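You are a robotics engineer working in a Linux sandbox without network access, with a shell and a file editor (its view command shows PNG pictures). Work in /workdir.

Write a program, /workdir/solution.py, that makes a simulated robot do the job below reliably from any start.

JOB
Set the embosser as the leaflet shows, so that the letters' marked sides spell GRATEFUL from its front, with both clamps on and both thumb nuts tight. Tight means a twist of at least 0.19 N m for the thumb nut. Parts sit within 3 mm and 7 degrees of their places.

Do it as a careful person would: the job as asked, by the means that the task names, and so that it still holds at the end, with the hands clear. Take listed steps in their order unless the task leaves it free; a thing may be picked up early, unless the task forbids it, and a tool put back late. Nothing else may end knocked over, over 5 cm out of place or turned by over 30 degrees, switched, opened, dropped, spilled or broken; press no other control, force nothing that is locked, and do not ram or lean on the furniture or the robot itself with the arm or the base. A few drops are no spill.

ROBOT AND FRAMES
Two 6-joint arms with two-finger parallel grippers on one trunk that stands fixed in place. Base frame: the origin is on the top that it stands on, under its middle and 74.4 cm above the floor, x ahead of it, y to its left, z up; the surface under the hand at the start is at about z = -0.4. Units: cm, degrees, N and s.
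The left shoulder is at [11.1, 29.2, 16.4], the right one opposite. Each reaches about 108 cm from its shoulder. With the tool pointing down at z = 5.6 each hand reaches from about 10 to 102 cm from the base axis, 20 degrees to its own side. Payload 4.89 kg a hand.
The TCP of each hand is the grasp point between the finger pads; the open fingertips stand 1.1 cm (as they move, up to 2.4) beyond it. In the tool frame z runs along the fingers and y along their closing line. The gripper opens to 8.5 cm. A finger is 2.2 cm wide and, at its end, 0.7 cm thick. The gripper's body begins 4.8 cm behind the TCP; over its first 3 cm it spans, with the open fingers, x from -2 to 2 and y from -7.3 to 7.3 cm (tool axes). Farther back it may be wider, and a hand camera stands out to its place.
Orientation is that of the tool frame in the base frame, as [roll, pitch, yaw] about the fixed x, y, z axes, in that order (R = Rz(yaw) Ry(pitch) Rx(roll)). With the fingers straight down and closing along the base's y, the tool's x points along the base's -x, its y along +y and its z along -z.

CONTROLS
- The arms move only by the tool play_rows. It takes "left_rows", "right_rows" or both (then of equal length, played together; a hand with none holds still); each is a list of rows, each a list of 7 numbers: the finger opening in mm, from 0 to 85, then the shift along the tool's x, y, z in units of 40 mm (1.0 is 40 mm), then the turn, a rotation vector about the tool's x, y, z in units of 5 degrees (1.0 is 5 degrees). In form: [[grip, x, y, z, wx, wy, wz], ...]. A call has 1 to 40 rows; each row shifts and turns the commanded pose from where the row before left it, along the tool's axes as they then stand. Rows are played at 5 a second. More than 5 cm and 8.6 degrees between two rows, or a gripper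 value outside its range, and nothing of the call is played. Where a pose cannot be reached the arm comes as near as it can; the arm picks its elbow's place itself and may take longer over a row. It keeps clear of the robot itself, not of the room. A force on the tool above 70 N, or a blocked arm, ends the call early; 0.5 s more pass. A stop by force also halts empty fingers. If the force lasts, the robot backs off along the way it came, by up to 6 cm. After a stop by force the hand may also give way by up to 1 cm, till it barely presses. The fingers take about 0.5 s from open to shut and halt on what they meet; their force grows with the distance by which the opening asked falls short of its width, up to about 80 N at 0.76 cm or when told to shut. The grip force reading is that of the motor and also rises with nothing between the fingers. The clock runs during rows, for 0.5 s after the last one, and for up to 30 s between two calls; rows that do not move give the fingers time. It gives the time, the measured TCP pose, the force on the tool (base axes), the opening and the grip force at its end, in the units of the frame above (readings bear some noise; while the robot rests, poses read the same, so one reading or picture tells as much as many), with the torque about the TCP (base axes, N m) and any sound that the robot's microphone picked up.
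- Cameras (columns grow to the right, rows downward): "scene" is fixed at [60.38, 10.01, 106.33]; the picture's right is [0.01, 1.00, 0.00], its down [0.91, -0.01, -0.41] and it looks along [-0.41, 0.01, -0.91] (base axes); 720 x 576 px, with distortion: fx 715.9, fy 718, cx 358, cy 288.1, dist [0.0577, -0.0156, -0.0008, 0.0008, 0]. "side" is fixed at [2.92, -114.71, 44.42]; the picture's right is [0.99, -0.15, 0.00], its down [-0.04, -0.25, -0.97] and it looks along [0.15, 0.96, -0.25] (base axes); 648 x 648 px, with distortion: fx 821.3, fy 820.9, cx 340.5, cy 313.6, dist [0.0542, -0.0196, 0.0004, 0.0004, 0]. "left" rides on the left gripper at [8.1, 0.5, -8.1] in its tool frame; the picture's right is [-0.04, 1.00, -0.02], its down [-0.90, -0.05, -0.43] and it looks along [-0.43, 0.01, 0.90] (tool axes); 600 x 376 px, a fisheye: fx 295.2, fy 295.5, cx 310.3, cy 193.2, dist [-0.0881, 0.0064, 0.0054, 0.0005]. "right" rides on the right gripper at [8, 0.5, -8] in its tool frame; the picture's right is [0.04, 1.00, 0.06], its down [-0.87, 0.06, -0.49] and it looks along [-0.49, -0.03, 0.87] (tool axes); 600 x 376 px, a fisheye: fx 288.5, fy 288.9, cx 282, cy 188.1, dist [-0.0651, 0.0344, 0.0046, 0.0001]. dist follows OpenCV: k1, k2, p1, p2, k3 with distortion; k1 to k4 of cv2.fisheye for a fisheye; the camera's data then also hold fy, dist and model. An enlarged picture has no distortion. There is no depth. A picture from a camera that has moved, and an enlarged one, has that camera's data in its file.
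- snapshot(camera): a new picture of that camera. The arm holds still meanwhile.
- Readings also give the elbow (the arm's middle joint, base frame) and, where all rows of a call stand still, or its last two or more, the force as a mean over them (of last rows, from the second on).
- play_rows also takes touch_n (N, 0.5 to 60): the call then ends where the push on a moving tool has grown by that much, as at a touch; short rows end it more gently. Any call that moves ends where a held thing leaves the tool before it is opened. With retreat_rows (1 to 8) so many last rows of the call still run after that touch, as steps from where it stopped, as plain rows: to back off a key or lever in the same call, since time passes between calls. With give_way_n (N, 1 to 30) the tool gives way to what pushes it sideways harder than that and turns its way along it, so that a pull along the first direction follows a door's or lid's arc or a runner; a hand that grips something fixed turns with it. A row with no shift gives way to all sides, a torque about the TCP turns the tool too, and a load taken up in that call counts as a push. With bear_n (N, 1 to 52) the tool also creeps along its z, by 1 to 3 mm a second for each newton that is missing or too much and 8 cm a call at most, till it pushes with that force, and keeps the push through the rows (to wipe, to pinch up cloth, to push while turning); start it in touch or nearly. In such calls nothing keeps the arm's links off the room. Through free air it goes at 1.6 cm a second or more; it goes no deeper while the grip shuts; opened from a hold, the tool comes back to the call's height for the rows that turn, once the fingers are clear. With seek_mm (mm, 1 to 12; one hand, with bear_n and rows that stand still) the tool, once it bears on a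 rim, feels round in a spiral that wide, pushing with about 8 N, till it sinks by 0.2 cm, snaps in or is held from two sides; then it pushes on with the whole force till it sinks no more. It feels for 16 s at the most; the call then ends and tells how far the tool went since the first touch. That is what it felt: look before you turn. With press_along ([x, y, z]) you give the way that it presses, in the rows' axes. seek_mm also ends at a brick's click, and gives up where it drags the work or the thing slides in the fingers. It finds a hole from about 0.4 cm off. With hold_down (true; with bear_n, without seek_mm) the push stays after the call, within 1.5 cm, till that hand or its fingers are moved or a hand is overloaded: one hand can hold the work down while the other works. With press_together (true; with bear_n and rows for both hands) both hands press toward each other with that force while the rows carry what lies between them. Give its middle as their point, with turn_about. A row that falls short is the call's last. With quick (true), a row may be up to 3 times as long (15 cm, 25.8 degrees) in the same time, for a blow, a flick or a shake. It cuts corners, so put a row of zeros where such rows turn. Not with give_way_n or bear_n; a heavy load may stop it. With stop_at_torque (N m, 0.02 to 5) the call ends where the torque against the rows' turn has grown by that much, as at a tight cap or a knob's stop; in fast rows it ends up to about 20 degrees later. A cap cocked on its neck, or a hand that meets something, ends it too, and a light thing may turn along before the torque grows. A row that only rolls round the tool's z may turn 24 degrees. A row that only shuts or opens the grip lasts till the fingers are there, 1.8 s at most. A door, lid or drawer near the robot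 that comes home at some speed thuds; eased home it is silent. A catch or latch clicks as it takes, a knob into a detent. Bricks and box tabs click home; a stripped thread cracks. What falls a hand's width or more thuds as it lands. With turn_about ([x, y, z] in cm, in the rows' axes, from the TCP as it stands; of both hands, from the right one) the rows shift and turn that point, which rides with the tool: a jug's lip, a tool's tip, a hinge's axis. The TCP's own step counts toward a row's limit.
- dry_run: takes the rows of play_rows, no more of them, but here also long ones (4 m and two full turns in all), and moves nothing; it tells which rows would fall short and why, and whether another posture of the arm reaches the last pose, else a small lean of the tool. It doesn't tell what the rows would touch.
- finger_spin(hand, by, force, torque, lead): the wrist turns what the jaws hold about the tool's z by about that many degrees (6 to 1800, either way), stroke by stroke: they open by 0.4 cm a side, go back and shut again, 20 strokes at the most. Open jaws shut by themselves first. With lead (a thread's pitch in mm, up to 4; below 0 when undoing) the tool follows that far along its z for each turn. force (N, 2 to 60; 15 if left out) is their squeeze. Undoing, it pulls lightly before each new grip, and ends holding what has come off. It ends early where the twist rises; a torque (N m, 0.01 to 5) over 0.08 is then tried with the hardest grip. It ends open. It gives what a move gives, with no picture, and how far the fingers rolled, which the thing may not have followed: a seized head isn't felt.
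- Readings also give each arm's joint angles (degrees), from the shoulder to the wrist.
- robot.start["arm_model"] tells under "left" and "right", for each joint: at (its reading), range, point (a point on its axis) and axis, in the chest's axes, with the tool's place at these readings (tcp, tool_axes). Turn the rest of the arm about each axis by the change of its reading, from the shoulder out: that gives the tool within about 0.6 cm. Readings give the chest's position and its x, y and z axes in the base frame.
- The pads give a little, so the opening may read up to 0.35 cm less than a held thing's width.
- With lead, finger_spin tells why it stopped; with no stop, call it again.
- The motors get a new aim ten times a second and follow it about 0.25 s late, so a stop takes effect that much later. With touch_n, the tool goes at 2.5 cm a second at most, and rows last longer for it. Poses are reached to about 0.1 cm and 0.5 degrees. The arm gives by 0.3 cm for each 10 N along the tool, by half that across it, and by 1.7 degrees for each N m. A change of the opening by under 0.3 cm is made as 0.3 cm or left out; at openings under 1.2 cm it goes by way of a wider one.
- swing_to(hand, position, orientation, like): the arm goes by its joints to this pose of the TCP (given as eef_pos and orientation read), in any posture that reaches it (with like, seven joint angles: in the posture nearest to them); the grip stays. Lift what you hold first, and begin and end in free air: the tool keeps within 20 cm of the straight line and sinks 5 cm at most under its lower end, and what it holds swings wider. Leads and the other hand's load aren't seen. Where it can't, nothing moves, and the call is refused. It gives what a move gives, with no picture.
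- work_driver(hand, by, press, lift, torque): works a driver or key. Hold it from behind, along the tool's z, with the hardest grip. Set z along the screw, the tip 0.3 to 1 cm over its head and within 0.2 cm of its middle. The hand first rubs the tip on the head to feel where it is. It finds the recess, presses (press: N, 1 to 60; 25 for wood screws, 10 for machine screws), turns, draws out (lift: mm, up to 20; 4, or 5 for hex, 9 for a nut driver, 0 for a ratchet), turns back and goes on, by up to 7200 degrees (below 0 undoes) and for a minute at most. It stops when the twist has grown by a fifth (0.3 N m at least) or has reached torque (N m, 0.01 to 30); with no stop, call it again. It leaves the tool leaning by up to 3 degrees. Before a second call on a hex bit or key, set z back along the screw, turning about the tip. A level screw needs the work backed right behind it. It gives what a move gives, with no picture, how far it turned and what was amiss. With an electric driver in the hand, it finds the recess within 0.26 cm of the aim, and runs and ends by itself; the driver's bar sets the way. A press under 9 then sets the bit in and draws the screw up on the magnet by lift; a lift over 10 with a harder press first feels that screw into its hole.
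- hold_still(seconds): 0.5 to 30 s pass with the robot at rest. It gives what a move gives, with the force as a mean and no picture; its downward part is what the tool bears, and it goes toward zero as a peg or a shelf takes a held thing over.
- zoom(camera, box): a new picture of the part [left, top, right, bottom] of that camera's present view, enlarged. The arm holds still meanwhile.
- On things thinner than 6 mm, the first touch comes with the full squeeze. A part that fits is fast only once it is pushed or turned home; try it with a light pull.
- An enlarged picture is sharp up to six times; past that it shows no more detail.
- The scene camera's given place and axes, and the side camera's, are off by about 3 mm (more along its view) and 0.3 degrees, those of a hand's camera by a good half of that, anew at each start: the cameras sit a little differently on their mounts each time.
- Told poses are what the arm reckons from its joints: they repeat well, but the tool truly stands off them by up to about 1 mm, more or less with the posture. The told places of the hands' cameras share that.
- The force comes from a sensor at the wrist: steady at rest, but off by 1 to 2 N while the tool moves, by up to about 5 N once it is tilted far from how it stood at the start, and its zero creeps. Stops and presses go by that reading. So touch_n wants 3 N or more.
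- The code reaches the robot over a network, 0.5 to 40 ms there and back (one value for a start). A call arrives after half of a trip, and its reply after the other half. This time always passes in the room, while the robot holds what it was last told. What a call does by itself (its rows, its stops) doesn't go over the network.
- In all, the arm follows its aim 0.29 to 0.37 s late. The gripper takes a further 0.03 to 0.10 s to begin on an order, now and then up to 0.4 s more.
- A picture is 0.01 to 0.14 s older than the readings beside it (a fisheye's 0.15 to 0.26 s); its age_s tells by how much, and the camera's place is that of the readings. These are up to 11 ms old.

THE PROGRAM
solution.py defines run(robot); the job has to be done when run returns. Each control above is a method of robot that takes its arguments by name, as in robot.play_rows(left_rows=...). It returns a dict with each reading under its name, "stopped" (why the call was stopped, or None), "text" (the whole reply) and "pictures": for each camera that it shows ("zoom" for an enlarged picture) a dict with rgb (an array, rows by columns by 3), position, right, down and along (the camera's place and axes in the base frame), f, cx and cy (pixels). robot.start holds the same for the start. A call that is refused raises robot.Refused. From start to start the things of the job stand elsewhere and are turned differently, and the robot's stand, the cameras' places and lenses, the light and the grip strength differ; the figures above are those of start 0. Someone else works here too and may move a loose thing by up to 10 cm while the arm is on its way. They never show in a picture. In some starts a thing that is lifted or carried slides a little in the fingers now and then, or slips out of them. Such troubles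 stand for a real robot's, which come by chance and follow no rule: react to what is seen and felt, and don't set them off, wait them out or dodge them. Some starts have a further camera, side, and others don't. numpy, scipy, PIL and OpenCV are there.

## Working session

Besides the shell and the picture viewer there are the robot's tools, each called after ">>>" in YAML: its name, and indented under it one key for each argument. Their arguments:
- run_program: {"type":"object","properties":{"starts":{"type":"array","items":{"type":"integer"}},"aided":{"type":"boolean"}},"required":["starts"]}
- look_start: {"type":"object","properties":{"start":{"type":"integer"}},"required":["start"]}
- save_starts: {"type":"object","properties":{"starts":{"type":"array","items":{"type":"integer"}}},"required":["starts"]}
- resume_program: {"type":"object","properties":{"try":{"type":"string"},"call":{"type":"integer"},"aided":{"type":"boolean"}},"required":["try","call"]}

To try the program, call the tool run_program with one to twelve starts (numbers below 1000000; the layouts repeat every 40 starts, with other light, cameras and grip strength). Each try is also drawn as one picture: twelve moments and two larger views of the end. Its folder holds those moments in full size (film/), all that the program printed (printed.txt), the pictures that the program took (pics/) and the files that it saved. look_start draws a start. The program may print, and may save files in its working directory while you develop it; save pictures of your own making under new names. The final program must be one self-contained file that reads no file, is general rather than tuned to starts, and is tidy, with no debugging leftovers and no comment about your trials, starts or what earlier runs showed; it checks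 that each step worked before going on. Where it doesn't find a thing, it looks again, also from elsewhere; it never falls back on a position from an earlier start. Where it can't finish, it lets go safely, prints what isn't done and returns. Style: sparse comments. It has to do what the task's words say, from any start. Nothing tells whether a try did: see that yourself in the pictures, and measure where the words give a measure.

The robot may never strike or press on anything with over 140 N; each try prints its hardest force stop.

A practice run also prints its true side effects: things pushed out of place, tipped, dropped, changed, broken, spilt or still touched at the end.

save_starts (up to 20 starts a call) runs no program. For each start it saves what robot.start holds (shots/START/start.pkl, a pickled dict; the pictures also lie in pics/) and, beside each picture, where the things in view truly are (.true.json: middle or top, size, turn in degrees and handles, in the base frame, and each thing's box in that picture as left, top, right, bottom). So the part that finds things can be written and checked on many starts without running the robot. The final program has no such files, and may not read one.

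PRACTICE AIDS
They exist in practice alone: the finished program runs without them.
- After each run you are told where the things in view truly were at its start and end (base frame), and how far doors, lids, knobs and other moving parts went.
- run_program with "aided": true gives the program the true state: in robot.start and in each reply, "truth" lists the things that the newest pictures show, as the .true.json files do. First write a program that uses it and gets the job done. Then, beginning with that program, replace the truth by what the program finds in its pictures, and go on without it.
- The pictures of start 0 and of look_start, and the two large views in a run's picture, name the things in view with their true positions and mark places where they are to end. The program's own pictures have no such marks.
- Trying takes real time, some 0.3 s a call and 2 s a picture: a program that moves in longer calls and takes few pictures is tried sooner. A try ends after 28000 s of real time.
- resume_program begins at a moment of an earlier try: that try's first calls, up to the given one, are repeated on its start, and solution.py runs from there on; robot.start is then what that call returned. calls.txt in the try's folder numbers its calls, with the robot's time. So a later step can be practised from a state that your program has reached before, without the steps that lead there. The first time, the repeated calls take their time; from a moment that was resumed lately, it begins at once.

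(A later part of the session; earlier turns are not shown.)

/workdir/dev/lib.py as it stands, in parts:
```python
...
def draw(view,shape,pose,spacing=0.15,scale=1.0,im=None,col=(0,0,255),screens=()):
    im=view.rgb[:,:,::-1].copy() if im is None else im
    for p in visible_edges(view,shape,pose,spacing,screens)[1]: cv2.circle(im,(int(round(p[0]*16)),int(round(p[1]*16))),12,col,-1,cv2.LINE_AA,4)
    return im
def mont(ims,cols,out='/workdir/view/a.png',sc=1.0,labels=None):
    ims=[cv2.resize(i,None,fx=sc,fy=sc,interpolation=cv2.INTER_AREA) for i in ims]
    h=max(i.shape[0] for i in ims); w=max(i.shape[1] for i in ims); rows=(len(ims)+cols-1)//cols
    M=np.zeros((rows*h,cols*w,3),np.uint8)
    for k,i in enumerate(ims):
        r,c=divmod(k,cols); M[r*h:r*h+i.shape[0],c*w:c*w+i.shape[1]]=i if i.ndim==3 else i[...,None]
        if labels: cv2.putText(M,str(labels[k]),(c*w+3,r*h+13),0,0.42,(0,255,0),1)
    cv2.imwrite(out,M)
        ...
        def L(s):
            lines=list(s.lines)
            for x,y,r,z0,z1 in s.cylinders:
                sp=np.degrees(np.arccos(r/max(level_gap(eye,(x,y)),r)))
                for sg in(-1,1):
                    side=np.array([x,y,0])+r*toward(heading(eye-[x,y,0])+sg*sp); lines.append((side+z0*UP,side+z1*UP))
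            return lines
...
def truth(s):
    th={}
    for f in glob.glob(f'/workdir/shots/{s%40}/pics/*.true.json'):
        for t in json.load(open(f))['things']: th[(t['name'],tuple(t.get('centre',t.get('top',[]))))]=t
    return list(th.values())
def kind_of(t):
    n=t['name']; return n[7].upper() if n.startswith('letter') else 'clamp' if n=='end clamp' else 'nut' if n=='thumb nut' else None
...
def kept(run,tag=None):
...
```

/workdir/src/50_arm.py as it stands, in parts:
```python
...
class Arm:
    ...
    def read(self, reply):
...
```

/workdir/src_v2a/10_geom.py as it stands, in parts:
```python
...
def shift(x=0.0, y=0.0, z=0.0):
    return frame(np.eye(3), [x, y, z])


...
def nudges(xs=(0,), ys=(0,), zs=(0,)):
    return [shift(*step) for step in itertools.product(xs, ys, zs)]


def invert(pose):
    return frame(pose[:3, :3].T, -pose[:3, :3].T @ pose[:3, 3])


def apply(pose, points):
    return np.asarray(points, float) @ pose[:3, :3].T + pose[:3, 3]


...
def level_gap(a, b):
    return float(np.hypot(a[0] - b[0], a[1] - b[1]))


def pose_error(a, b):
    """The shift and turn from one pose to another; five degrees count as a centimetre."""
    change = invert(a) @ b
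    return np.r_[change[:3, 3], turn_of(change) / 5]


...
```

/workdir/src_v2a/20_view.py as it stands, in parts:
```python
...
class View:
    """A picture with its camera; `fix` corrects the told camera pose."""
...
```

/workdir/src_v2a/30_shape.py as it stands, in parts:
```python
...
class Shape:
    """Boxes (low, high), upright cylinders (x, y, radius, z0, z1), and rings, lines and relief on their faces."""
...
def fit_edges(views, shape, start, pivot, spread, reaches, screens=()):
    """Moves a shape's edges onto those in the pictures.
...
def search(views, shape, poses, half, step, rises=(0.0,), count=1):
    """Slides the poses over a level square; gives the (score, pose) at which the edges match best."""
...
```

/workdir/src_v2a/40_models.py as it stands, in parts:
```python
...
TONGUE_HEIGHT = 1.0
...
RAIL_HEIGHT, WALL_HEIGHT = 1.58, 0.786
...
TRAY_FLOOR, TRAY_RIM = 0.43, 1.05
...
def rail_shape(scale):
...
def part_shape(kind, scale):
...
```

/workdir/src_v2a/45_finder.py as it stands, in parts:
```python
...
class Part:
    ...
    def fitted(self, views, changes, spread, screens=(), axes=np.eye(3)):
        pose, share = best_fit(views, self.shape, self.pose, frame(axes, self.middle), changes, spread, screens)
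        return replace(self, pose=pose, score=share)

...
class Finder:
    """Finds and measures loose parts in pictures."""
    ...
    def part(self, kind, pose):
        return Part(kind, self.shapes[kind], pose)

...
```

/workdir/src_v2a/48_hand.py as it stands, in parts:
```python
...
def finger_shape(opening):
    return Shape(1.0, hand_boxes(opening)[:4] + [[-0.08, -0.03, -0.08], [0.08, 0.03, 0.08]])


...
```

View /workdir/view/a.png

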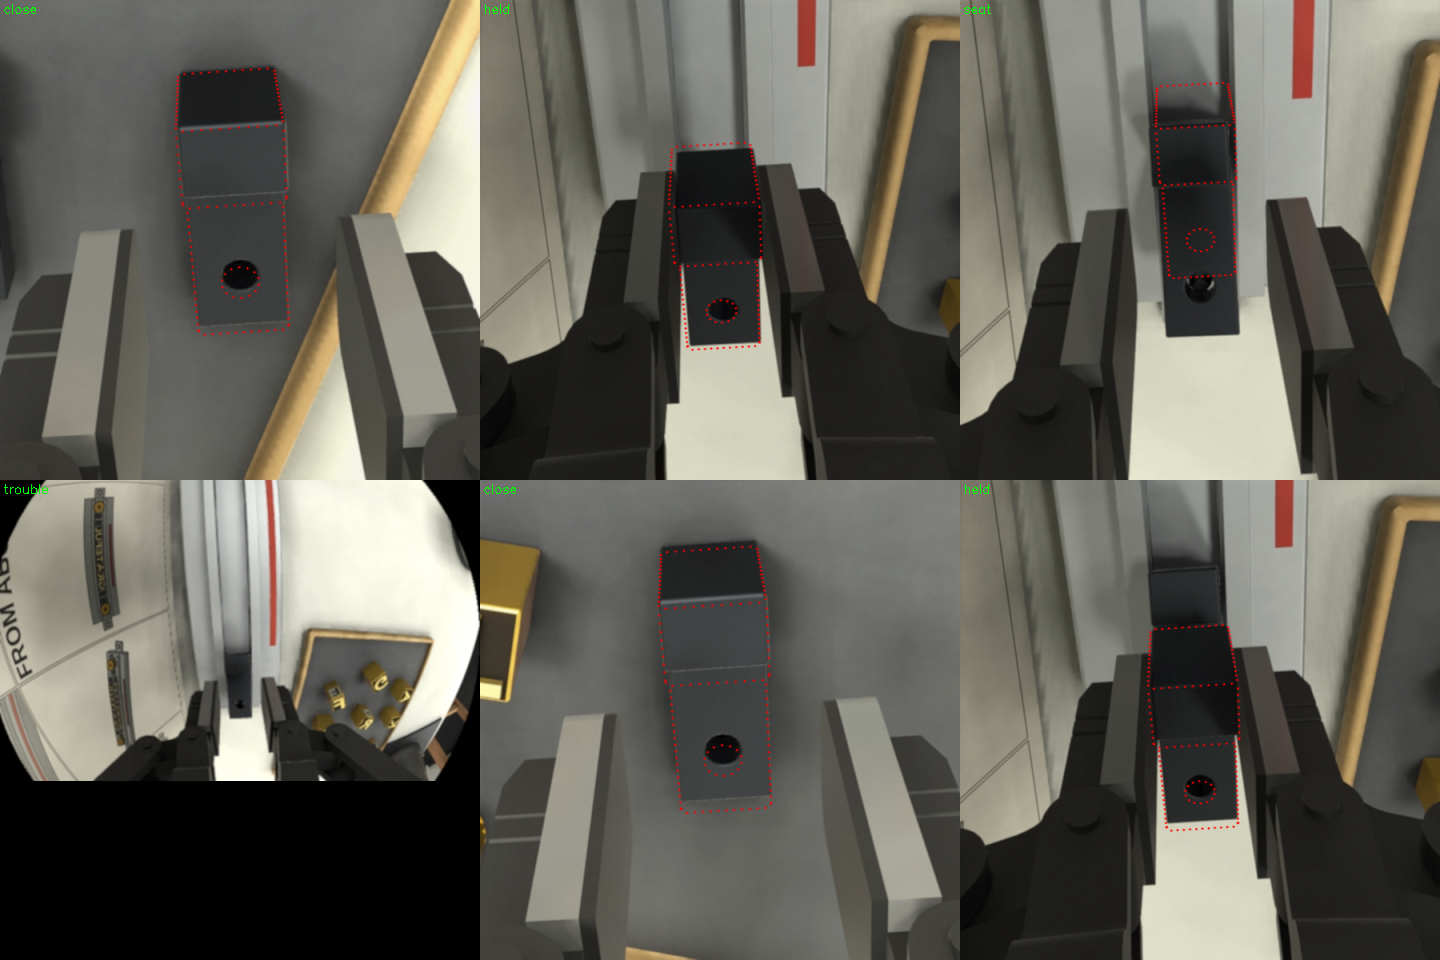

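```bash
cd /workdir; cat > /tmp/v.py <<'E'
exec(open('/workdir/dev/lib.py').read())
import re
for s in (37,38,3,12,34,5):
    T=truth(s)
    print(s,[(t['name'],t.get('size'),t.get('centre',t.get('top'))) for t in T if t['name'] in('end clamp',) or 'mboss' in t['name'] or 'rail' in t['name'] or t['name'].lower().startswith('letter g')][:4])
for d in sorted(glob.glob('/workdir/runs/02[6-9]_*')+glob.glob('/workdir/runs/030_*')):
    s=int(d.split('start')[-1]); t=open(d+'/printed.txt').read()
    m=re.search(r'^RAIL.*',t,re.M); cal=re.findall(r'^CAL.*',t,re.M)
    T=[x for x in truth(s) if x['name']=='end clamp']
    print(d[-11:],m and m.group(0),T[0].get('size'))
E
python3 /tmp/v.py; grep -E '^(CAL|view share|rail)' runs/030_start37/printed.txt runs/028_start37/printed.txt | cut -c1-200;  grep -E '^  (held|close)' runs/028_start37/printed.txt | cut -c1-200 | head -50
```

```text
37 [('letter g stamp', [1.8, 1.7, 2.5], [19.1, 16.6, 1.2]), ('end clamp', [5.0, 1.7, 2.1], [35.5, -21.3, 1.0]), ('end clamp', [5.0, 1.7, 2.1], [40.1, -18.7, 1.0])]
38 [('letter g stamp', [1.9, 1.8, 2.6], [33.8, 64.5, 1.7]), ('end clamp', [5.2, 1.8, 2.2], [17.8, 20.8, 1.5]), ('end clamp', [5.2, 1.8, 2.2], [23.1, 19.2, 1.5])]
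3 [('letter g stamp', [1.9, 1.8, 2.7], [32.4, 23.3, 1.2]), ('end clamp', [5.3, 1.8, 2.2], [24.5, -29.0, 1.0]), ('end clamp', [5.3, 1.8, 2.2], [31.1, -29.7, 1.0])]
12 [('letter g stamp', [1.8, 1.8, 2.5], [10.5, 75.9, 0.9]), ('end clamp', [5.1, 1.8, 2.2], [26.4, 22.2, 0.7]), ('end clamp', [5.1, 1.8, 2.2], [31.4, 24.2, 0.7])]
34 [('letter g stamp', [1.8, 1.7, 2.5], [26.3, 66.4, 1.1]), ('end clamp', [5.0, 1.7, 2.1], [24.0, 19.6, 0.9]), ('end clamp', [5.0, 1.7, 2.1], [28.3, 18.9, 0.9])]
5 [('letter g stamp', [1.8, 1.8, 2.5], [27.3, 33.0, 1.1]), ('end clamp', [5.1, 1.8, 2.2], [13.1, -21.9, 0.9]), ('end clamp', [5.1, 1.8, 2.2], [17.1, -24.7, 0.9])]
026_start18 None [5.6, 1.9, 2.4]
/026_start2 None [5.5, 1.9, 2.3]
026_start34 None [5.0, 1.7, 2.1]
/026_start6 None [4.8, 1.7, 2.0]
/027_start3 RAIL right [32.27, -3.48, 1.03] -100.453 1.017 [5.3, 1.8, 2.2]
/027_start7 RAIL left [34.16, 3.23, 1.28] -89.175 1.071 [5.6, 1.9, 2.4]
028_start12 RAIL left [28.28, 49.15, 0.77] -85.378 0.975 [5.1, 1.8, 2.2]
028_start17 RAIL left [30.09, 3.9, 1.36] -93.284 0.926 [4.8, 1.7, 2.0]
028_start18 RAIL left [24.9, 57.6, 1.0] -81.848 1.077 [5.6, 1.9, 2.4]
/028_start2 RAIL left [25.96, 45.73, 1.36] -80.65 1.046 [5.5, 1.9, 2.3]
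028_start27 RAIL left [29.22, 6.74, 1.54] -75.262 1.046 [5.5, 1.9, 2.3]
028_start30 RAIL right [32.43, -6.54, 1.58] -86.434 1.061 [5.5, 1.9, 2.3]
028_start32 RAIL left [33.17, 0.97, 1.3] -87.929 0.952 [5.0, 1.7, 2.1]
028_start34 RAIL left [37.32, 41.84, 0.88] -93.227 0.959 [5.0, 1.7, 2.1]
028_start37 RAIL left [31.85, 5.54, 1.05] -93.382 0.961 [5.0, 1.7, 2.1]
028_start38 RAIL left [37.88, 41.5, 1.43] -99.228 1.006 [5.2, 1.8, 2.2]
/028_start5 RAIL left [24.79, 4.54, 0.95] -88.271 0.974 [5.1, 1.8, 2.2]
/028_start6 RAIL left [24.4, 40.98, 1.16] -81.655 0.921 [4.8, 1.7, 2.0]
/029_start0 RAIL left [34.2, 0.49, 1.3] -93.784 1.032 [5.4, 1.9, 2.3]
/029_start1 RAIL left [32.88, 2.95, 0.87] -98.609 1.061 [5.5, 1.9, 2.3]
029_start16 RAIL right [30.4, -5.26, 1.39] -88.334 1.042 [5.4, 1.9, 2.3]
/029_start2 RAIL left [25.95, 45.73, 1.36] -80.732 1.047 [5.5, 1.9, 2.3]
029_start30 RAIL right [32.41, -6.55, 1.56] -86.459 1.063 [5.5, 1.9, 2.3]
029_start35 RAIL right [32.09, -3.24, 1.38] -86.871 1.044 [5.4, 1.9, 2.3]
029_start38 RAIL left [37.89, 41.52, 1.44] -99.231 1.006 [5.2, 1.8, 2.2]
/029_start5 RAIL left [24.79, 4.55, 1.0] -88.206 0.972 [5.1, 1.8, 2.2]
/029_start6 RAIL left [24.4, 40.98, 1.15] -81.709 0.921 [4.8, 1.7, 2.0]
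/030_start3 RAIL right [32.25, -3.47, 1.01] -100.348 1.017 [5.3, 1.8, 2.2]
030_start30 RAIL right [32.42, -6.55, 1.56] -86.456 1.063 [5.5, 1.9, 2.3]
030_start37 RAIL left [31.83, 5.56, 1.07] -93.323 0.96 [5.0, 1.7, 2.1]
030_start38 RAIL left [37.89, 41.52, 1.45] -99.242 1.006 [5.2, 1.8, 2.2]
/030_start5 RAIL left [24.79, 4.54, 0.97] -88.209 0.973 [5.1, 1.8, 2.2]
runs/030_start37/printed.txt:CAL left 0.973 [0.08, -0.24, 0.27] [-0.0, 0.0, 0.21]
runs/030_start37/printed.txt:CAL right 0.957 [-0.23, 0.21, -0.09] [-0.0, 0.0, 0.05]
runs/030_start37/printed.txt:rail 0.277 [31.97, 5.26, 1.18] -93.513 0.96
runs/030_start37/printed.txt:view share 0.674 [31.79, 5.57, 1.08] -93.546
runs/030_start37/printed.txt:view share 0.711 [31.87, 5.55, 1.08] -93.539
runs/030_start37/printed.txt:rail ends [32.42, 15.63, 1.07] [31.25, -4.51, 1.07]
runs/028_start37/printed.txt:CAL left 0.973 [0.08, -0.24, 0.27] [-0.0, 0.0, 0.21]
runs/028_start37/printed.txt:CAL right 0.957 [-0.23, 0.21, -0.09] [-0.0, 0.0, 0.05]
runs/028_start37/printed.txt:rail 0.271 [31.97, 5.13, 1.18] -93.513 0.96
runs/028_start37/printed.txt:view share 0.683 [31.82, 5.55, 1.07] -93.549
runs/028_start37/printed.txt:view share 0.714 [31.87, 5.54, 1.06] -93.518
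runs/028_start37/printed.txt:rail ends [32.45, 15.62, 1.06] [31.26, -4.53, 1.04]
  close clamp [-0.05, -0.03, -0.3, 0.0, 0.0, 0.01] z 0.134 0.685 0.945
  close clamp [-0.01, -0.01, -0.27, 0.0, 0.0, 0.03] z 0.16 0.638 0.951
  close clamp [-0.06, 0.04, -0.26, 0.0, 0.0, -0.02] z 0.167 0.695 0.948
  close clamp [-0.09, 0.03, -0.3, 0.0, 0.0, 0.04] z 0.127 0.679 0.968
  close clamp [-0.08, 0.02, -0.33, 0.0, 0.0, 0.04] z 0.098 0.681 0.968
  close clamp [-0.11, -0.0, -0.23, 0.0, 0.0, -0.09] z 0.196 0.686 0.94
  close clamp [0.01, -0.0, -0.26, 0.0, 0.0, -0.03] z 0.168 0.693 0.946
  close clamp [-0.09, -0.02, -0.31, 0.0, 0.0, -0.07] z 0.121 0.7 0.962
  close clamp [-0.04, -0.0, -0.25, 0.0, 0.0, -0.04] z 0.178 0.689 0.947
  close clamp [-0.07, 0.03, -0.28, 0.0, 0.0, 0.05] z 0.152 0.617 0.955
  close clamp [-0.04, -0.08, -0.25, 0.0, 0.0, 0.09] z 0.181 0.675 0.945
  close clamp [-0.07, 0.03, -0.27, 0.0, 0.0, -0.04] z 0.162 0.696 0.948
  held0 [0.04, 0.01, -0.06, -0.13, -2.56, 0.13] 0.603 [-0.31, -0.0, -0.38, 0.31, -1.39, -0.18] 0.84
  held [-0.31, -0.0, -0.38, 0.31, -1.39, -0.18] 0.84 0.932 1.72
  close G [0.03, -0.03, -0.14, 0.0, 0.0, 1.32] z 0.291 0.962 0.952
  held [-0.02, -0.06, 0.0, -0.01, 0.72, -0.07] 0.764 0.932 1.72
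  held [-0.12, 0.03, 0.0, 0.3, -0.01, 0.13] 0.915 0.937 1.72
  close R [-0.14, -0.06, -0.18, 0.0, 0.0, -0.1] z 0.249 0.914 0.969
  held [-0.03, 0.02, 0.0, 0.08, 0.92, -0.06] 0.846 0.947 1.72
  held [-0.06, 0.01, -0.0, -0.19, 0.11, 0.04] 0.862 0.953 1.72
  close A [-0.02, -0.08, -0.13, 0.0, 0.0, -0.27] z 0.298 0.97 0.962
  held0 [0.1, 0.03, -0.0, 0.31, -1.04, -0.04] 0.683 [-0.23, 0.01, -0.43, 0.45, -2.89, 0.06] 0.726
  held [-0.23, 0.01, -0.43, 0.45, -2.89, 0.06] 0.726 0.908 1.72
  held [0.2, 0.01, 0.0, -0.01, 3.38, 0.04] 0.91 0.956 1.72
  close T [-0.01, 0.06, -0.13, 0.0, 0.0, 0.03] z 0.297 0.96 0.954
  held [0.04, -0.03, 0.0, -0.18, -1.1, -0.13] 0.777 0.942 1.72
  held [-0.05, 0.03, 0.0, 0.03, 1.44, -0.13] 0.923 0.942 1.72
  close E [0.02, -0.01, 0.0, 0.0, -0.0, -0.33] z 0.472 0.812 0.941
  held [0.01, -0.02, 0.0, 0.03, 0.94, 0.04] 0.847 0.94 1.72
  held [-0.06, -0.0, -0.0, -0.12, 0.17, 0.05] 0.873 0.931 1.72
  close F [-0.21, 0.07, -0.22, 0.0, 0.0, 0.37] z 0.206 0.911 0.957
  held [-0.01, 0.03, 0.0, 0.03, -1.48, -0.12] 0.745 0.956 1.72
  held [-0.05, -0.03, 0.0, -0.1, 2.42, -0.07] 0.827 0.949 1.72
  close U [-0.04, -0.04, -0.09, 0.0, 0.0, -0.25] z 0.339 0.947 0.965
  held [-0.0, 0.02, 0.0, -0.34, 1.01, 0.06] 0.791 0.933 1.72
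  held [-0.04, 0.05, -0.0, 0.08, -0.1, -0.28] 0.747 0.94 1.72
  close L [-0.14, -0.03, -0.17, 0.0, 0.0, 0.37] z 0.26 0.901 0.967
  held [0.08, 0.01, 0.0, 0.04, -1.59, 0.02] 0.797 0.974 1.72
  held [-0.09, -0.02, 0.0, -0.06, 2.56, -0.24] 0.809 0.949 1.72
  close clamp [0.19, 0.0, -0.18, 0.0, 0.0, 0.02] z 0.255 0.674 0.891
  held [0.1, -0.02, -0.13, -0.11, -5.92, -0.55] 0.779 0.559 1.72
  close nut [-0.05, 0.09, -0.03, 0.0, 0.0, -0.0] z 0.397 0.913 0.983
  held [-0.05, -0.04, 0.0, -0.25, 1.78, -0.02] 0.824 0.715 2.44
  close nut [-0.04, 0.09, 0.02, 0.0, 0.0, 0.0] z 0.448 0.937 0.985
  held [-0.04, 0.1, 0.0, 0.78, 0.19, 0.01] 0.896 0.792 2.48
```

```bash
cd /workdir; cat > /tmp/v.py <<'E'
import re,glob,ast
for d in sorted(glob.glob('/workdir/runs/02[7-9]_*')+glob.glob('/workdir/runs/030_*')):
    if '030_start37' in d: continue
    t=open(d+'/printed.txt').read()
    for b in re.split(r'^(?=PLAN|DETOUR)',t,flags=re.M)[1:]:
        if 'held0' not in b: continue
        name=' '.join(b.split()[1:3]); o=[]
        for l in b.split('\n'):
            v=[ast.literal_eval(x) for x in re.findall(r'\[[-\d., e]+\]',l)]
            sc=re.findall(r'\] (0\.\d+)',l)
            if l.startswith('  held0'): o.append('(%.2f %.0f° %s|%.2f %.2f %.0f° %s)'%(v[0][0],v[0][4],sc[0][1:4],v[1][0],v[1][2],v[1][4],sc[1][1:4]))
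            elif l.startswith('  held'): o.append('h%.2f,%.2f'%(v[0][0],v[0][2]))
            elif l.startswith('  down'): o.append('D%.2f'%v[0][2])
            elif l.startswith('  eased'): o.append('E%.2f,%.2f'%(v[0][0],v[0][2]))
            elif l.startswith('  close'): o.append('z'+l.split(' z ')[1].split()[0][:4])
        print(d[-11:].replace('start','').strip('/'),name[:12],' '.join(o)[:200])
E
python3 /tmp/v.py
```

```text
027_3 left clamp z0.15 h0.02,-0.05 D2.15 E0.38,0.51 (-0.32 1° .45|-0.70 0.91 22° .75) h-0.70,0.91 D-0.38
027_3 letter R z0.42 (-0.08 1° .70|-0.00 0.13 1° .88) h-0.00,0.13 D0.09 h-0.01,-0.00
027_3 right clamp z0.20 (0.20 -2° .74|-0.14 -0.38 -1° .84) h-0.14,-0.38 D0.91 E0.13,0.13
027_7 left clamp z0.01 (0.01 -2° .71|-0.19 -0.24 -2° .79) h-0.19,-0.24 D-0.07
028_12 left clamp z0.32 (-0.02 2° .69|0.23 -0.40 -6° .86) h0.23,-0.40
028_12 left clamp z0.29 (-0.04 2° .68|0.16 -0.36 -5° .84) h0.16,-0.36
028_12 left clamp z0.29 (0.00 -3° .6|0.25 -0.48 -7° .86) h0.25,-0.48
028_12 letter G z0.37 (0.27 1° .57|0.01 -0.45 -1° .90) h0.01,-0.45 D-0.02 h0.03,-0.00
028_12 right clamp z0.08 (0.13 -4° .58|-0.24 -0.44 -4° .88) h-0.24,-0.44 D1.81 E0.20,0.08
028_12 left thumb z0.44 (-0.31 2° .64|0.02 -0.35 -0° .88) h0.02,-0.35 D0.51
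028_17 left clamp z0.19 (0.06 -2° .70|-0.17 -0.26 -1° .82) h-0.17,-0.26 D-0.16
028_30 right clamp z0.36 (-0.04 0° .71|0.06 -0.29 -3° .82) h0.06,-0.29 D-0.07
028_34 left clamp z0.36 (-0.18 3° .62|0.03 -0.28 -1° .81) h0.03,-0.28 D-0.03
028_34 letter U z0.40 (-0.35 1° .61|0.05 -0.34 -2° .87) h0.05,-0.34 D-0.09 h-0.09,0.00
028_34 letter L z0.42 (-0.02 1° .67|0.97 0.13 -19° .68) h-0.02,0.00 D-0.02 h0.01,0.00
028_37 left clamp z0.16 (0.04 -3° .60|-0.31 -0.38 -1° .84) h-0.31,-0.38 D1.74 E-0.13,0.00
028_37 letter A z0.29 (0.10 -1° .68|-0.23 -0.43 -3° .72) h-0.23,-0.43 D-0.30 h0.20,0.00
028_38 left clamp z0.38 (-0.16 3° .63|0.05 -0.35 -4° .87) h0.05,-0.35 D-0.06
028_38 letter G z0.39 (-0.33 1° .63|0.06 -0.33 -2° .84) h0.06,-0.33 D-0.05 h-0.11,-0.00
028_38 letter R z0.41 (-0.02 1° .71|0.01 0.06 1° .73) h0.01,0.06 D0.05 h-0.03,0.00
028_38 letter E z0.37 (-0.07 1° .71|-0.08 -0.06 -2° .73) h-0.08,-0.06 D-0.02 h0.03,-0.00
028_5 left clamp z0.24 (0.21 -2° .75|0.08 -0.17 -2° .77) h0.08,-0.17 D0.02
028_5 letter A z0.36 (0.11 -0° .77|-0.04 -0.12 1° .76) h0.11,0.00 D0.08 h-0.18,0.00
028_6 letter A z-0.0 (0.00 1° .70|-0.22 -0.40 -3° .78) h-0.22,-0.40 D-0.29 h0.24,0.00
028_6 right clamp z0.12 (0.15 0° .67|-0.12 -0.25 -1° .86) h-0.12,-0.25 D1.66 E0.08,0.15
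029_1 left clamp z0.18 (0.05 -2° .68|-0.23 -0.29 -1° .78) h-0.23,-0.29 D-0.13
029_16 letter G z-0.1 (-0.33 2° .70|0.09 -0.35 -1° .89) h0.09,-0.35 D0.01 h-0.06,-0.00
029_2 letter A z-0.1 (-0.02 1° .69|-0.15 -0.16 0° .77) h-0.15,-0.16 D-0.08 h0.22,0.00
029_2 right clamp z0.33 (0.01 -4° .7|0.06 -0.29 -4° .77) h0.06,-0.29 D0.08
029_35 left clamp z0.35 (-0.04 -0° .68|0.04 -0.26 -3° .75) h0.04,-0.26 D-0.03
029_5 letter A z0.33 (-0.04 1° .71|-0.23 -0.38 -3° .75) h-0.23,-0.38 D-0.29 h0.33,0.00
030_3 left clamp z0.51 h-0.05,-0.05 D2.17 E0.32,0.60 (0.05 2° .5|-0.55 0.77 16° .85) h-0.55,0.77 D1.85 E-0.12,0.15
030_30 left clamp z0.33 (0.02 -2° .71|-0.29 -0.33 -1° .88) h-0.29,-0.33 D1.95 E-0.14,0.01
030_38 left clamp z0.37 (-0.03 -4° .69|0.02 -0.28 -3° .83) h0.02,-0.28 D1.86 E0.07,0.04
```

```bash
cd /workdir; cat > /tmp/v.py <<'E'
exec(open('/workdir/dev/lib.py').read())
import collections
runs=[d for d in sorted(glob.glob('/workdir/runs/02[78]_*'))]
data=[]
for d in runs:
    K=kept(d,'close cal'); c=[k for k in K if k['tag']=='cal'][0]; s=K[0]['start']
    T=[(kind_of(t),np.array(t['centre'])) for t in truth(s) if kind_of(t)]
    F=Finder(c['scale']); table=c['rail'][2,3]-RAIL_HEIGHT*c['scale']; n=collections.Counter()
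    for k in K:
        if k['tag']!='close': continue
        p=F.part(k['kind'],k['pose'])
        if not any(a==p.kind and level_gap(b,p.middle)<0.6 for a,b in T) or n[p.kind]>1: continue
        n[p.kind]+=1
        data.append((s,k,p,table))
pickle.dump([(s,{a:b for a,b in k.items() if a!='view'},p.kind,p.pose,p.shape.high[1],table) for s,k,p,table in data],open('/tmp/close.pkl','wb'))
def mk(off):
    def tone(self,blur):
        blur=round(2*blur)/2
        if (blur,off) not in self.smoothed:
            soft=cv2.GaussianBlur(self.rgb.astype(np.float32),(0,0),blur); self.smoothed[blur,off]=np.log(soft+off)*(off+60)/85
        return self.smoothed[blur,off]
    return tone
for off in (25,300):
    View.tone=mk(off); R=collections.defaultdict(list)
    for s,k,p,table in data:
        c=p.fitted([k['view']],nudges((-.2,.2),(-.2,.2)),[.3,.3,.3,0,0,4],[(finger_shape(k['width']),k['tool'])])
        R[p.kind].append((c.pose[2,3]-table-TRAY_FLOOR,c.score))
    print(off,' '.join(f"{a}:{np.median(np.array(b)[:,0]):.2f}±{np.std(np.array(b)[:,0]):.2f}/{np.mean(np.array(b)[:,1]):.2f}" for a,b in R.items()))
E
time python3 /tmp/v.py
```

```text
25 clamp:-0.13±0.11/0.77 G:-0.07±0.05/0.96 R:-0.09±0.18/0.80 A:-0.06±0.05/0.97 T:-0.04±0.05/0.94 E:-0.07±0.06/0.92 F:-0.05±0.07/0.80 U:-0.06±0.07/0.86 L:-0.07±0.06/0.90 nut:0.06±0.04/0.92
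300 clamp:-0.11±0.12/0.77 G:-0.08±0.06/0.96 R:-0.09±0.22/0.79 A:-0.08±0.05/0.97 T:-0.05±0.05/0.96 E:-0.07±0.07/0.86 F:-0.07±0.06/0.80 U:-0.05±0.06/0.86 L:-0.06±0.06/0.90 nut:0.05±0.04/0.92
real	0m44.228s
user	0m35.986s
sys	0m3.265s
```

```bash
cd /workdir; for r in 030_start3 027_start3; do grep -E '^(CAL|view share|rail|RAIL|PLAN|  close|  grip|  held|  drift|  down|  eased|SEAT)' runs/$r/printed.txt | head -24 | cut -c1-170; done; cat > /tmp/v.py <<'E'
exec(open('/workdir/dev/lib.py').read())
print([(t['name'],t.get('size'),t.get('centre',t.get('top')),t.get('turn')) for t in truth(3) if not t['name'].startswith('letter')])
K=kept('/workdir/runs/030_start3'); c=[k for k in K if k['tag']=='cal'][0]; sc=c['scale']
ims=[];L=[]
for k in [k for k in K if k['tag'] in('close','held','seat','trouble')][:4]:
    im=draw(k['view'],part_shape(k['kind'],sc),k['pose']); draw(k['view'],rail_shape(sc),c['rail'],im=im,col=(0,255,0),spacing=0.25); ims.append(im); L.append(k['tag'])
mont(ims,2,labels=L)
E
python3 /tmp/v.py
```

```text
CAL left 0.968 [0.12, -0.13, -0.02] [0.0, 0.0, -0.25]
CAL right 0.981 [-0.07, 0.06, 0.57] [-0.0, -0.0, -0.01]
rail 0.273 [33.16, -3.45, 1.18] -100.452 1.0
view share 0.641 [32.17, -3.26, 1.33] -100.504
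view share 0.668 [32.17, -3.64, 1.31] -100.535
rail ends [34.17, 7.05, 1.03] [30.33, -13.98, 1.0]
RAIL right [32.25, -3.47, 1.01] -100.348 1.017
PLAN left clamp left [3.31, 0.0, 3.57] lean 0.0 0.0 open 0.9 cost -0.081 0.031 [34.17, 7.05, 1.01] [0.0, 0.0, 1.0]
  close clamp [0.21, 0.07, 0.08, 0.0, 0.0, -0.06] z 0.51 0.707 0.923
  grip [24.43, -28.81, 0.96] 105.28 1.84 1.831 [0.1, 0.2, 0.8] 27.1
  held [-0.05, 0.07, -0.05, -0.02, -2.05, 0.44] 0.756 0.747 1.84
  drift [-0.04, 0.0, -0.04, 0.0, 0.0, -0.24] 0.79
  down [-0.02, -0.0, 2.17] [-0.5, -0.3, 0.8]
  eased [0.32, 0.01, 0.6]
  held0 [0.05, -0.05, 0.05, -0.1, 1.83, 0.83] 0.5 [-0.55, 0.04, 0.77, -0.05, 15.6, -0.93] 0.85
  held [-0.55, 0.04, 0.77, -0.05, 15.6, -0.93] 0.85 0.332 1.84
  drift [-0.0, 0.01, -0.06, 0.0, 0.0, -0.26] 0.801
  down [-0.03, 0.04, 1.85] [0.3, 0.3, 0.5]
  eased [-0.12, 0.04, 0.15]
  drift [0.0, 0.01, -0.06, 0.0, 0.0, -0.21] 0.792
SEAT left clamp [0.0, 0.01, 0.0, 0.6] 0.676 1.0 133.2
PLAN left thumb nut left [0.0, 0.0, 2.67] lean 0.0 0.0 open 0.9 cost 0.263 0.36 [34.17, 7.05, 2.03] [0.0, 0.0, 1.0]
  close nut [-0.07, -0.07, 0.02, 0.0, 0.0, -0.0] z 0.45 0.907 0.978
  grip [19.52, -25.25, 0.47] -0.009 2.56 2.625 [0.2, -0.2, 1.1] 26.2
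CAL left 0.968 [0.12, -0.13, -0.02] [0.0, 0.0, -0.25]
CAL right 0.981 [-0.07, 0.06, 0.57] [-0.0, -0.0, -0.01]
rail 0.266 [33.16, -3.32, 1.18] -100.451 1.0
view share 0.623 [32.21, -3.29, 1.33] -100.523
view share 0.633 [32.17, -3.63, 1.3] -100.501
rail ends [34.2, 7.02, 1.04] [30.33, -13.98, 1.02]
RAIL right [32.27, -3.48, 1.03] -100.453 1.017
PLAN left clamp left [3.3, -0.0, 3.57] lean 0.0 0.0 open 0.9 cost -0.078 0.034 [34.2, 7.02, 1.03] [0.0, 0.0, 1.0]
  close clamp [-0.13, 0.1, -0.27, 0.0, 0.0, 0.06] z 0.159 0.688 0.913
  grip [24.44, -28.82, 0.97] 105.276 1.84 1.83 [-0.2, -0.3, 0.9] 27.0
  held [0.02, 0.02, -0.05, -0.11, -2.22, 0.14] 0.737 0.786 1.84
  drift [-0.01, -0.06, -0.07, 0.0, 0.0, -0.17] 0.797
  down [-0.02, -0.01, 2.15] [0.4, 0.1, -0.3]
  eased [0.38, 0.07, 0.51]
  held0 [-0.32, -0.01, 0.02, -0.4, 0.65, -0.94] 0.456 [-0.7, -0.03, 0.91, -0.09, 21.59, -0.23] 0.757
  held [-0.7, -0.03, 0.91, -0.09, 21.59, -0.23] 0.757 0.512 1.84
  drift [-0.02, -0.02, -0.05, 0.0, 0.0, -0.16] 0.797
  down [-0.05, -0.04, -0.38] [-0.4, -0.1, 1.6]
  drift [-0.01, -0.03, -0.07, 0.0, 0.0, -0.12] 0.78
SEAT left clamp [-0.0, -0.02, 0.0, -0.34] 0.715 1.0 120.4
PLAN letter G left [0.3, 0.0, 3.57] lean 0.0 0.0 open 0.9 cost -0.377 -0.18 [33.29, 2.08, 1.03] [0.0, 0.0, 1.0]
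  close G [0.01, 0.09, -0.06, 0.0, 0.0, 0.19] z 0.366 0.951 0.935
  grip [32.42, 23.37, 1.17] 68.284 1.84 1.83 [0.3, -0.3, 0.6] 26.8
  held [-0.04, -0.01, 0.0, 0.09, -1.18, -0.11] 0.832 0.938 1.84
[('end clamp', [5.3, 1.8, 2.2], [24.5, -29.0, 1.0], None), ('end clamp', [5.3, 1.8, 2.2], [31.1, -29.7, 1.0], None), ('thumb nut', [2.7, 2.7, 1.3], [19.5, -25.3, 0.5], None), ('thumb nut', [2.7, 2.7, 1.3], [19.9, -36.0, 0.5], None), ('bead jar', [6.2, 6.2, 10.2], [55.2, -36.3, 4.4], None), ('leaflet', [43.3, 19.8, 27.3], [58.4, 2.3, 13.0], None), ('bead jar', [6.2, 6.2, 10.2], [44.5, 38.0, 4.4], None)]
```

View /workdir/view/a.png

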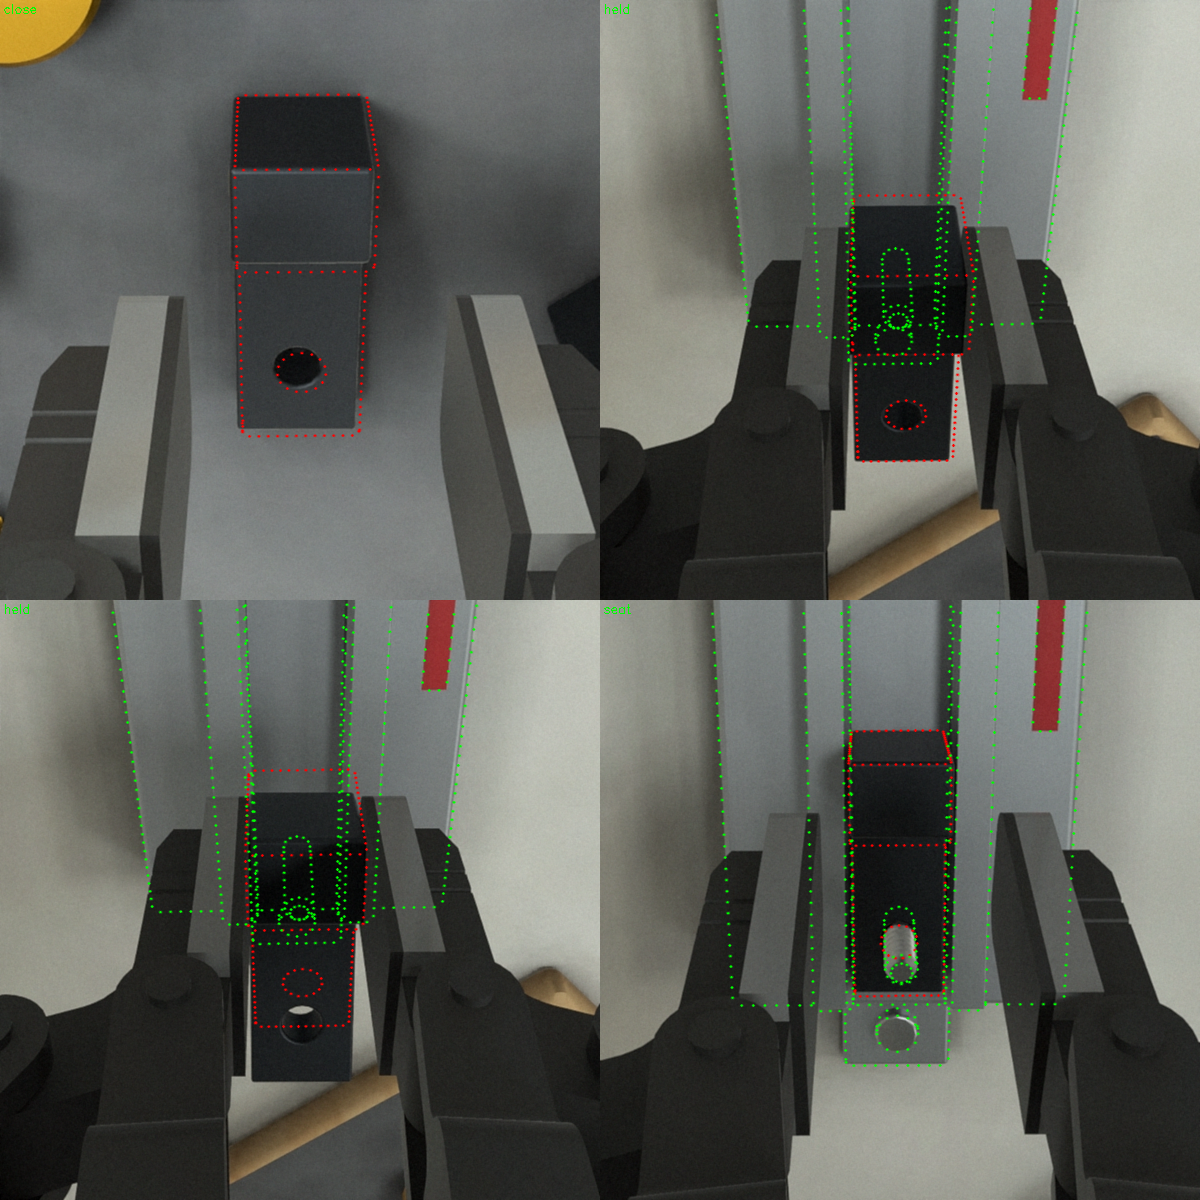

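```bash
cd /workdir; cat > /tmp/v.py <<'E'
exec(open('/workdir/dev/lib.py').read())
import collections
runs=[d for d in sorted(glob.glob('/workdir/runs/02[789]_*'))]
data=[]; seen=set()
for d in runs:
    s=int(d.split('start')[-1])
    if s in seen: continue
    seen.add(s)
    K=kept(d,'close cal'); c=[k for k in K if k['tag']=='cal'][0]
    T=[(kind_of(t),np.array(t['centre'])) for t in truth(s) if kind_of(t)]
    sh=part_shape('clamp',c['scale']); table=c['rail'][2,3]-RAIL_HEIGHT*c['scale']; used=[]
    for k in K:
        if k['tag']!='close' or k['kind']!='clamp': continue
        p=Part('clamp',sh,k['pose'])
        if not any(a==p.kind and level_gap(b,p.middle)<0.6 for a,b in T) or any(level_gap(u,p.middle)<1 for u in used): continue
        used.append(p.middle); k['scr']=[(finger_shape(k['width']),k['tool'])]
        p=p.fitted([k['view']],nudges((-.2,0,.2),(-.2,0,.2)),[.3,.3,0,0,0,4],k['scr'])
        if p.score>.4: data.append((k,p.pose,c['scale']))
print(len(data))
def make(d,scale):
    return Shape(scale,[((d['x0'],-d['h'],d['z0']),(d['x1'],d['h'],d['t'])),((d['x1'],-d['h'],d['z0']),(d['x2'],d['h'],d['b']))],rings=[(0,0,d['r'],z) for z in(0,TONGUE_HEIGHT)])
D=dict(x0=-1.18,x1=2.5,x2=3.98,h=.88,t=1.0,b=2.2,r=.355,z0=0.)
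def score(d,spread=[.1,.1,0,0,0,2],full=False):
    o=[]
    for k,pose,sc in data:
        q,s=fit_edges([k['view']],make(d,sc),pose,pose@shift(3.2,0,1.3),spread,(.14,.1,.07,.05,.05) if full else (.1,.05),k['scr']); o.append([s,*pose_error(pose@shift(3.2,0,1.3),q@shift(3.2,0,1.3))*[1,1,1,5,5,5],apply(invert(pose),k['view'].eye)[0]>0])
    return np.array(o)
def rep(D):
    o=score(D,[.2,.2,.2,0,3,2],True)
    for side in (0,1): print('  side',side,(o[:,-1]==side).sum(),np.round(o[o[:,-1]==side].mean(0)[[0,1,3,5]],2),np.round(o[o[:,-1]==side].std(0)[[0,1,3,5]],2))
best=score(D)[:,0].mean(); print(best); rep(D)
for it in range(3):
    for key in D:
        for st in (.02,-.02):
            E=dict(D); E[key]+=st; s=score(E)[:,0].mean()
            if s>best+.001: best,D=s,E; break
    print(round(best,3),{k:round(v,3) for k,v in D.items()})
rep(D)
E
time python3 /tmp/v.py
```

```text
32
0.7228631273713279
  side 0 13 [ 0.81  0.01 -0.04 -1.15] [0.03 0.02 0.04 1.17]
  side 1 19 [ 0.76 -0.06 -0.08 -0.85] [0.04 0.06 0.12 0.68]
0.757 {'x0': -1.16, 'x1': 2.52, 'x2': 3.96, 'h': 0.88, 't': 1.02, 'b': 2.2, 'r': 0.355, 'z0': 0.0}
0.757 {'x0': -1.16, 'x1': 2.52, 'x2': 3.96, 'h': 0.88, 't': 1.02, 'b': 2.2, 'r': 0.355, 'z0': 0.0}
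0.757 {'x0': -1.16, 'x1': 2.52, 'x2': 3.96, 'h': 0.88, 't': 1.02, 'b': 2.2, 'r': 0.355, 'z0': 0.0}
  side 0 13 [ 0.82 -0.02  0.03 -0.9 ] [0.03 0.02 0.04 1.07]
  side 1 19 [ 0.78 -0.08 -0.12 -0.58] [0.05 0.06 0.12 0.59]
real	0m26.182s
user	0m24.168s
sys	0m0.831s
```

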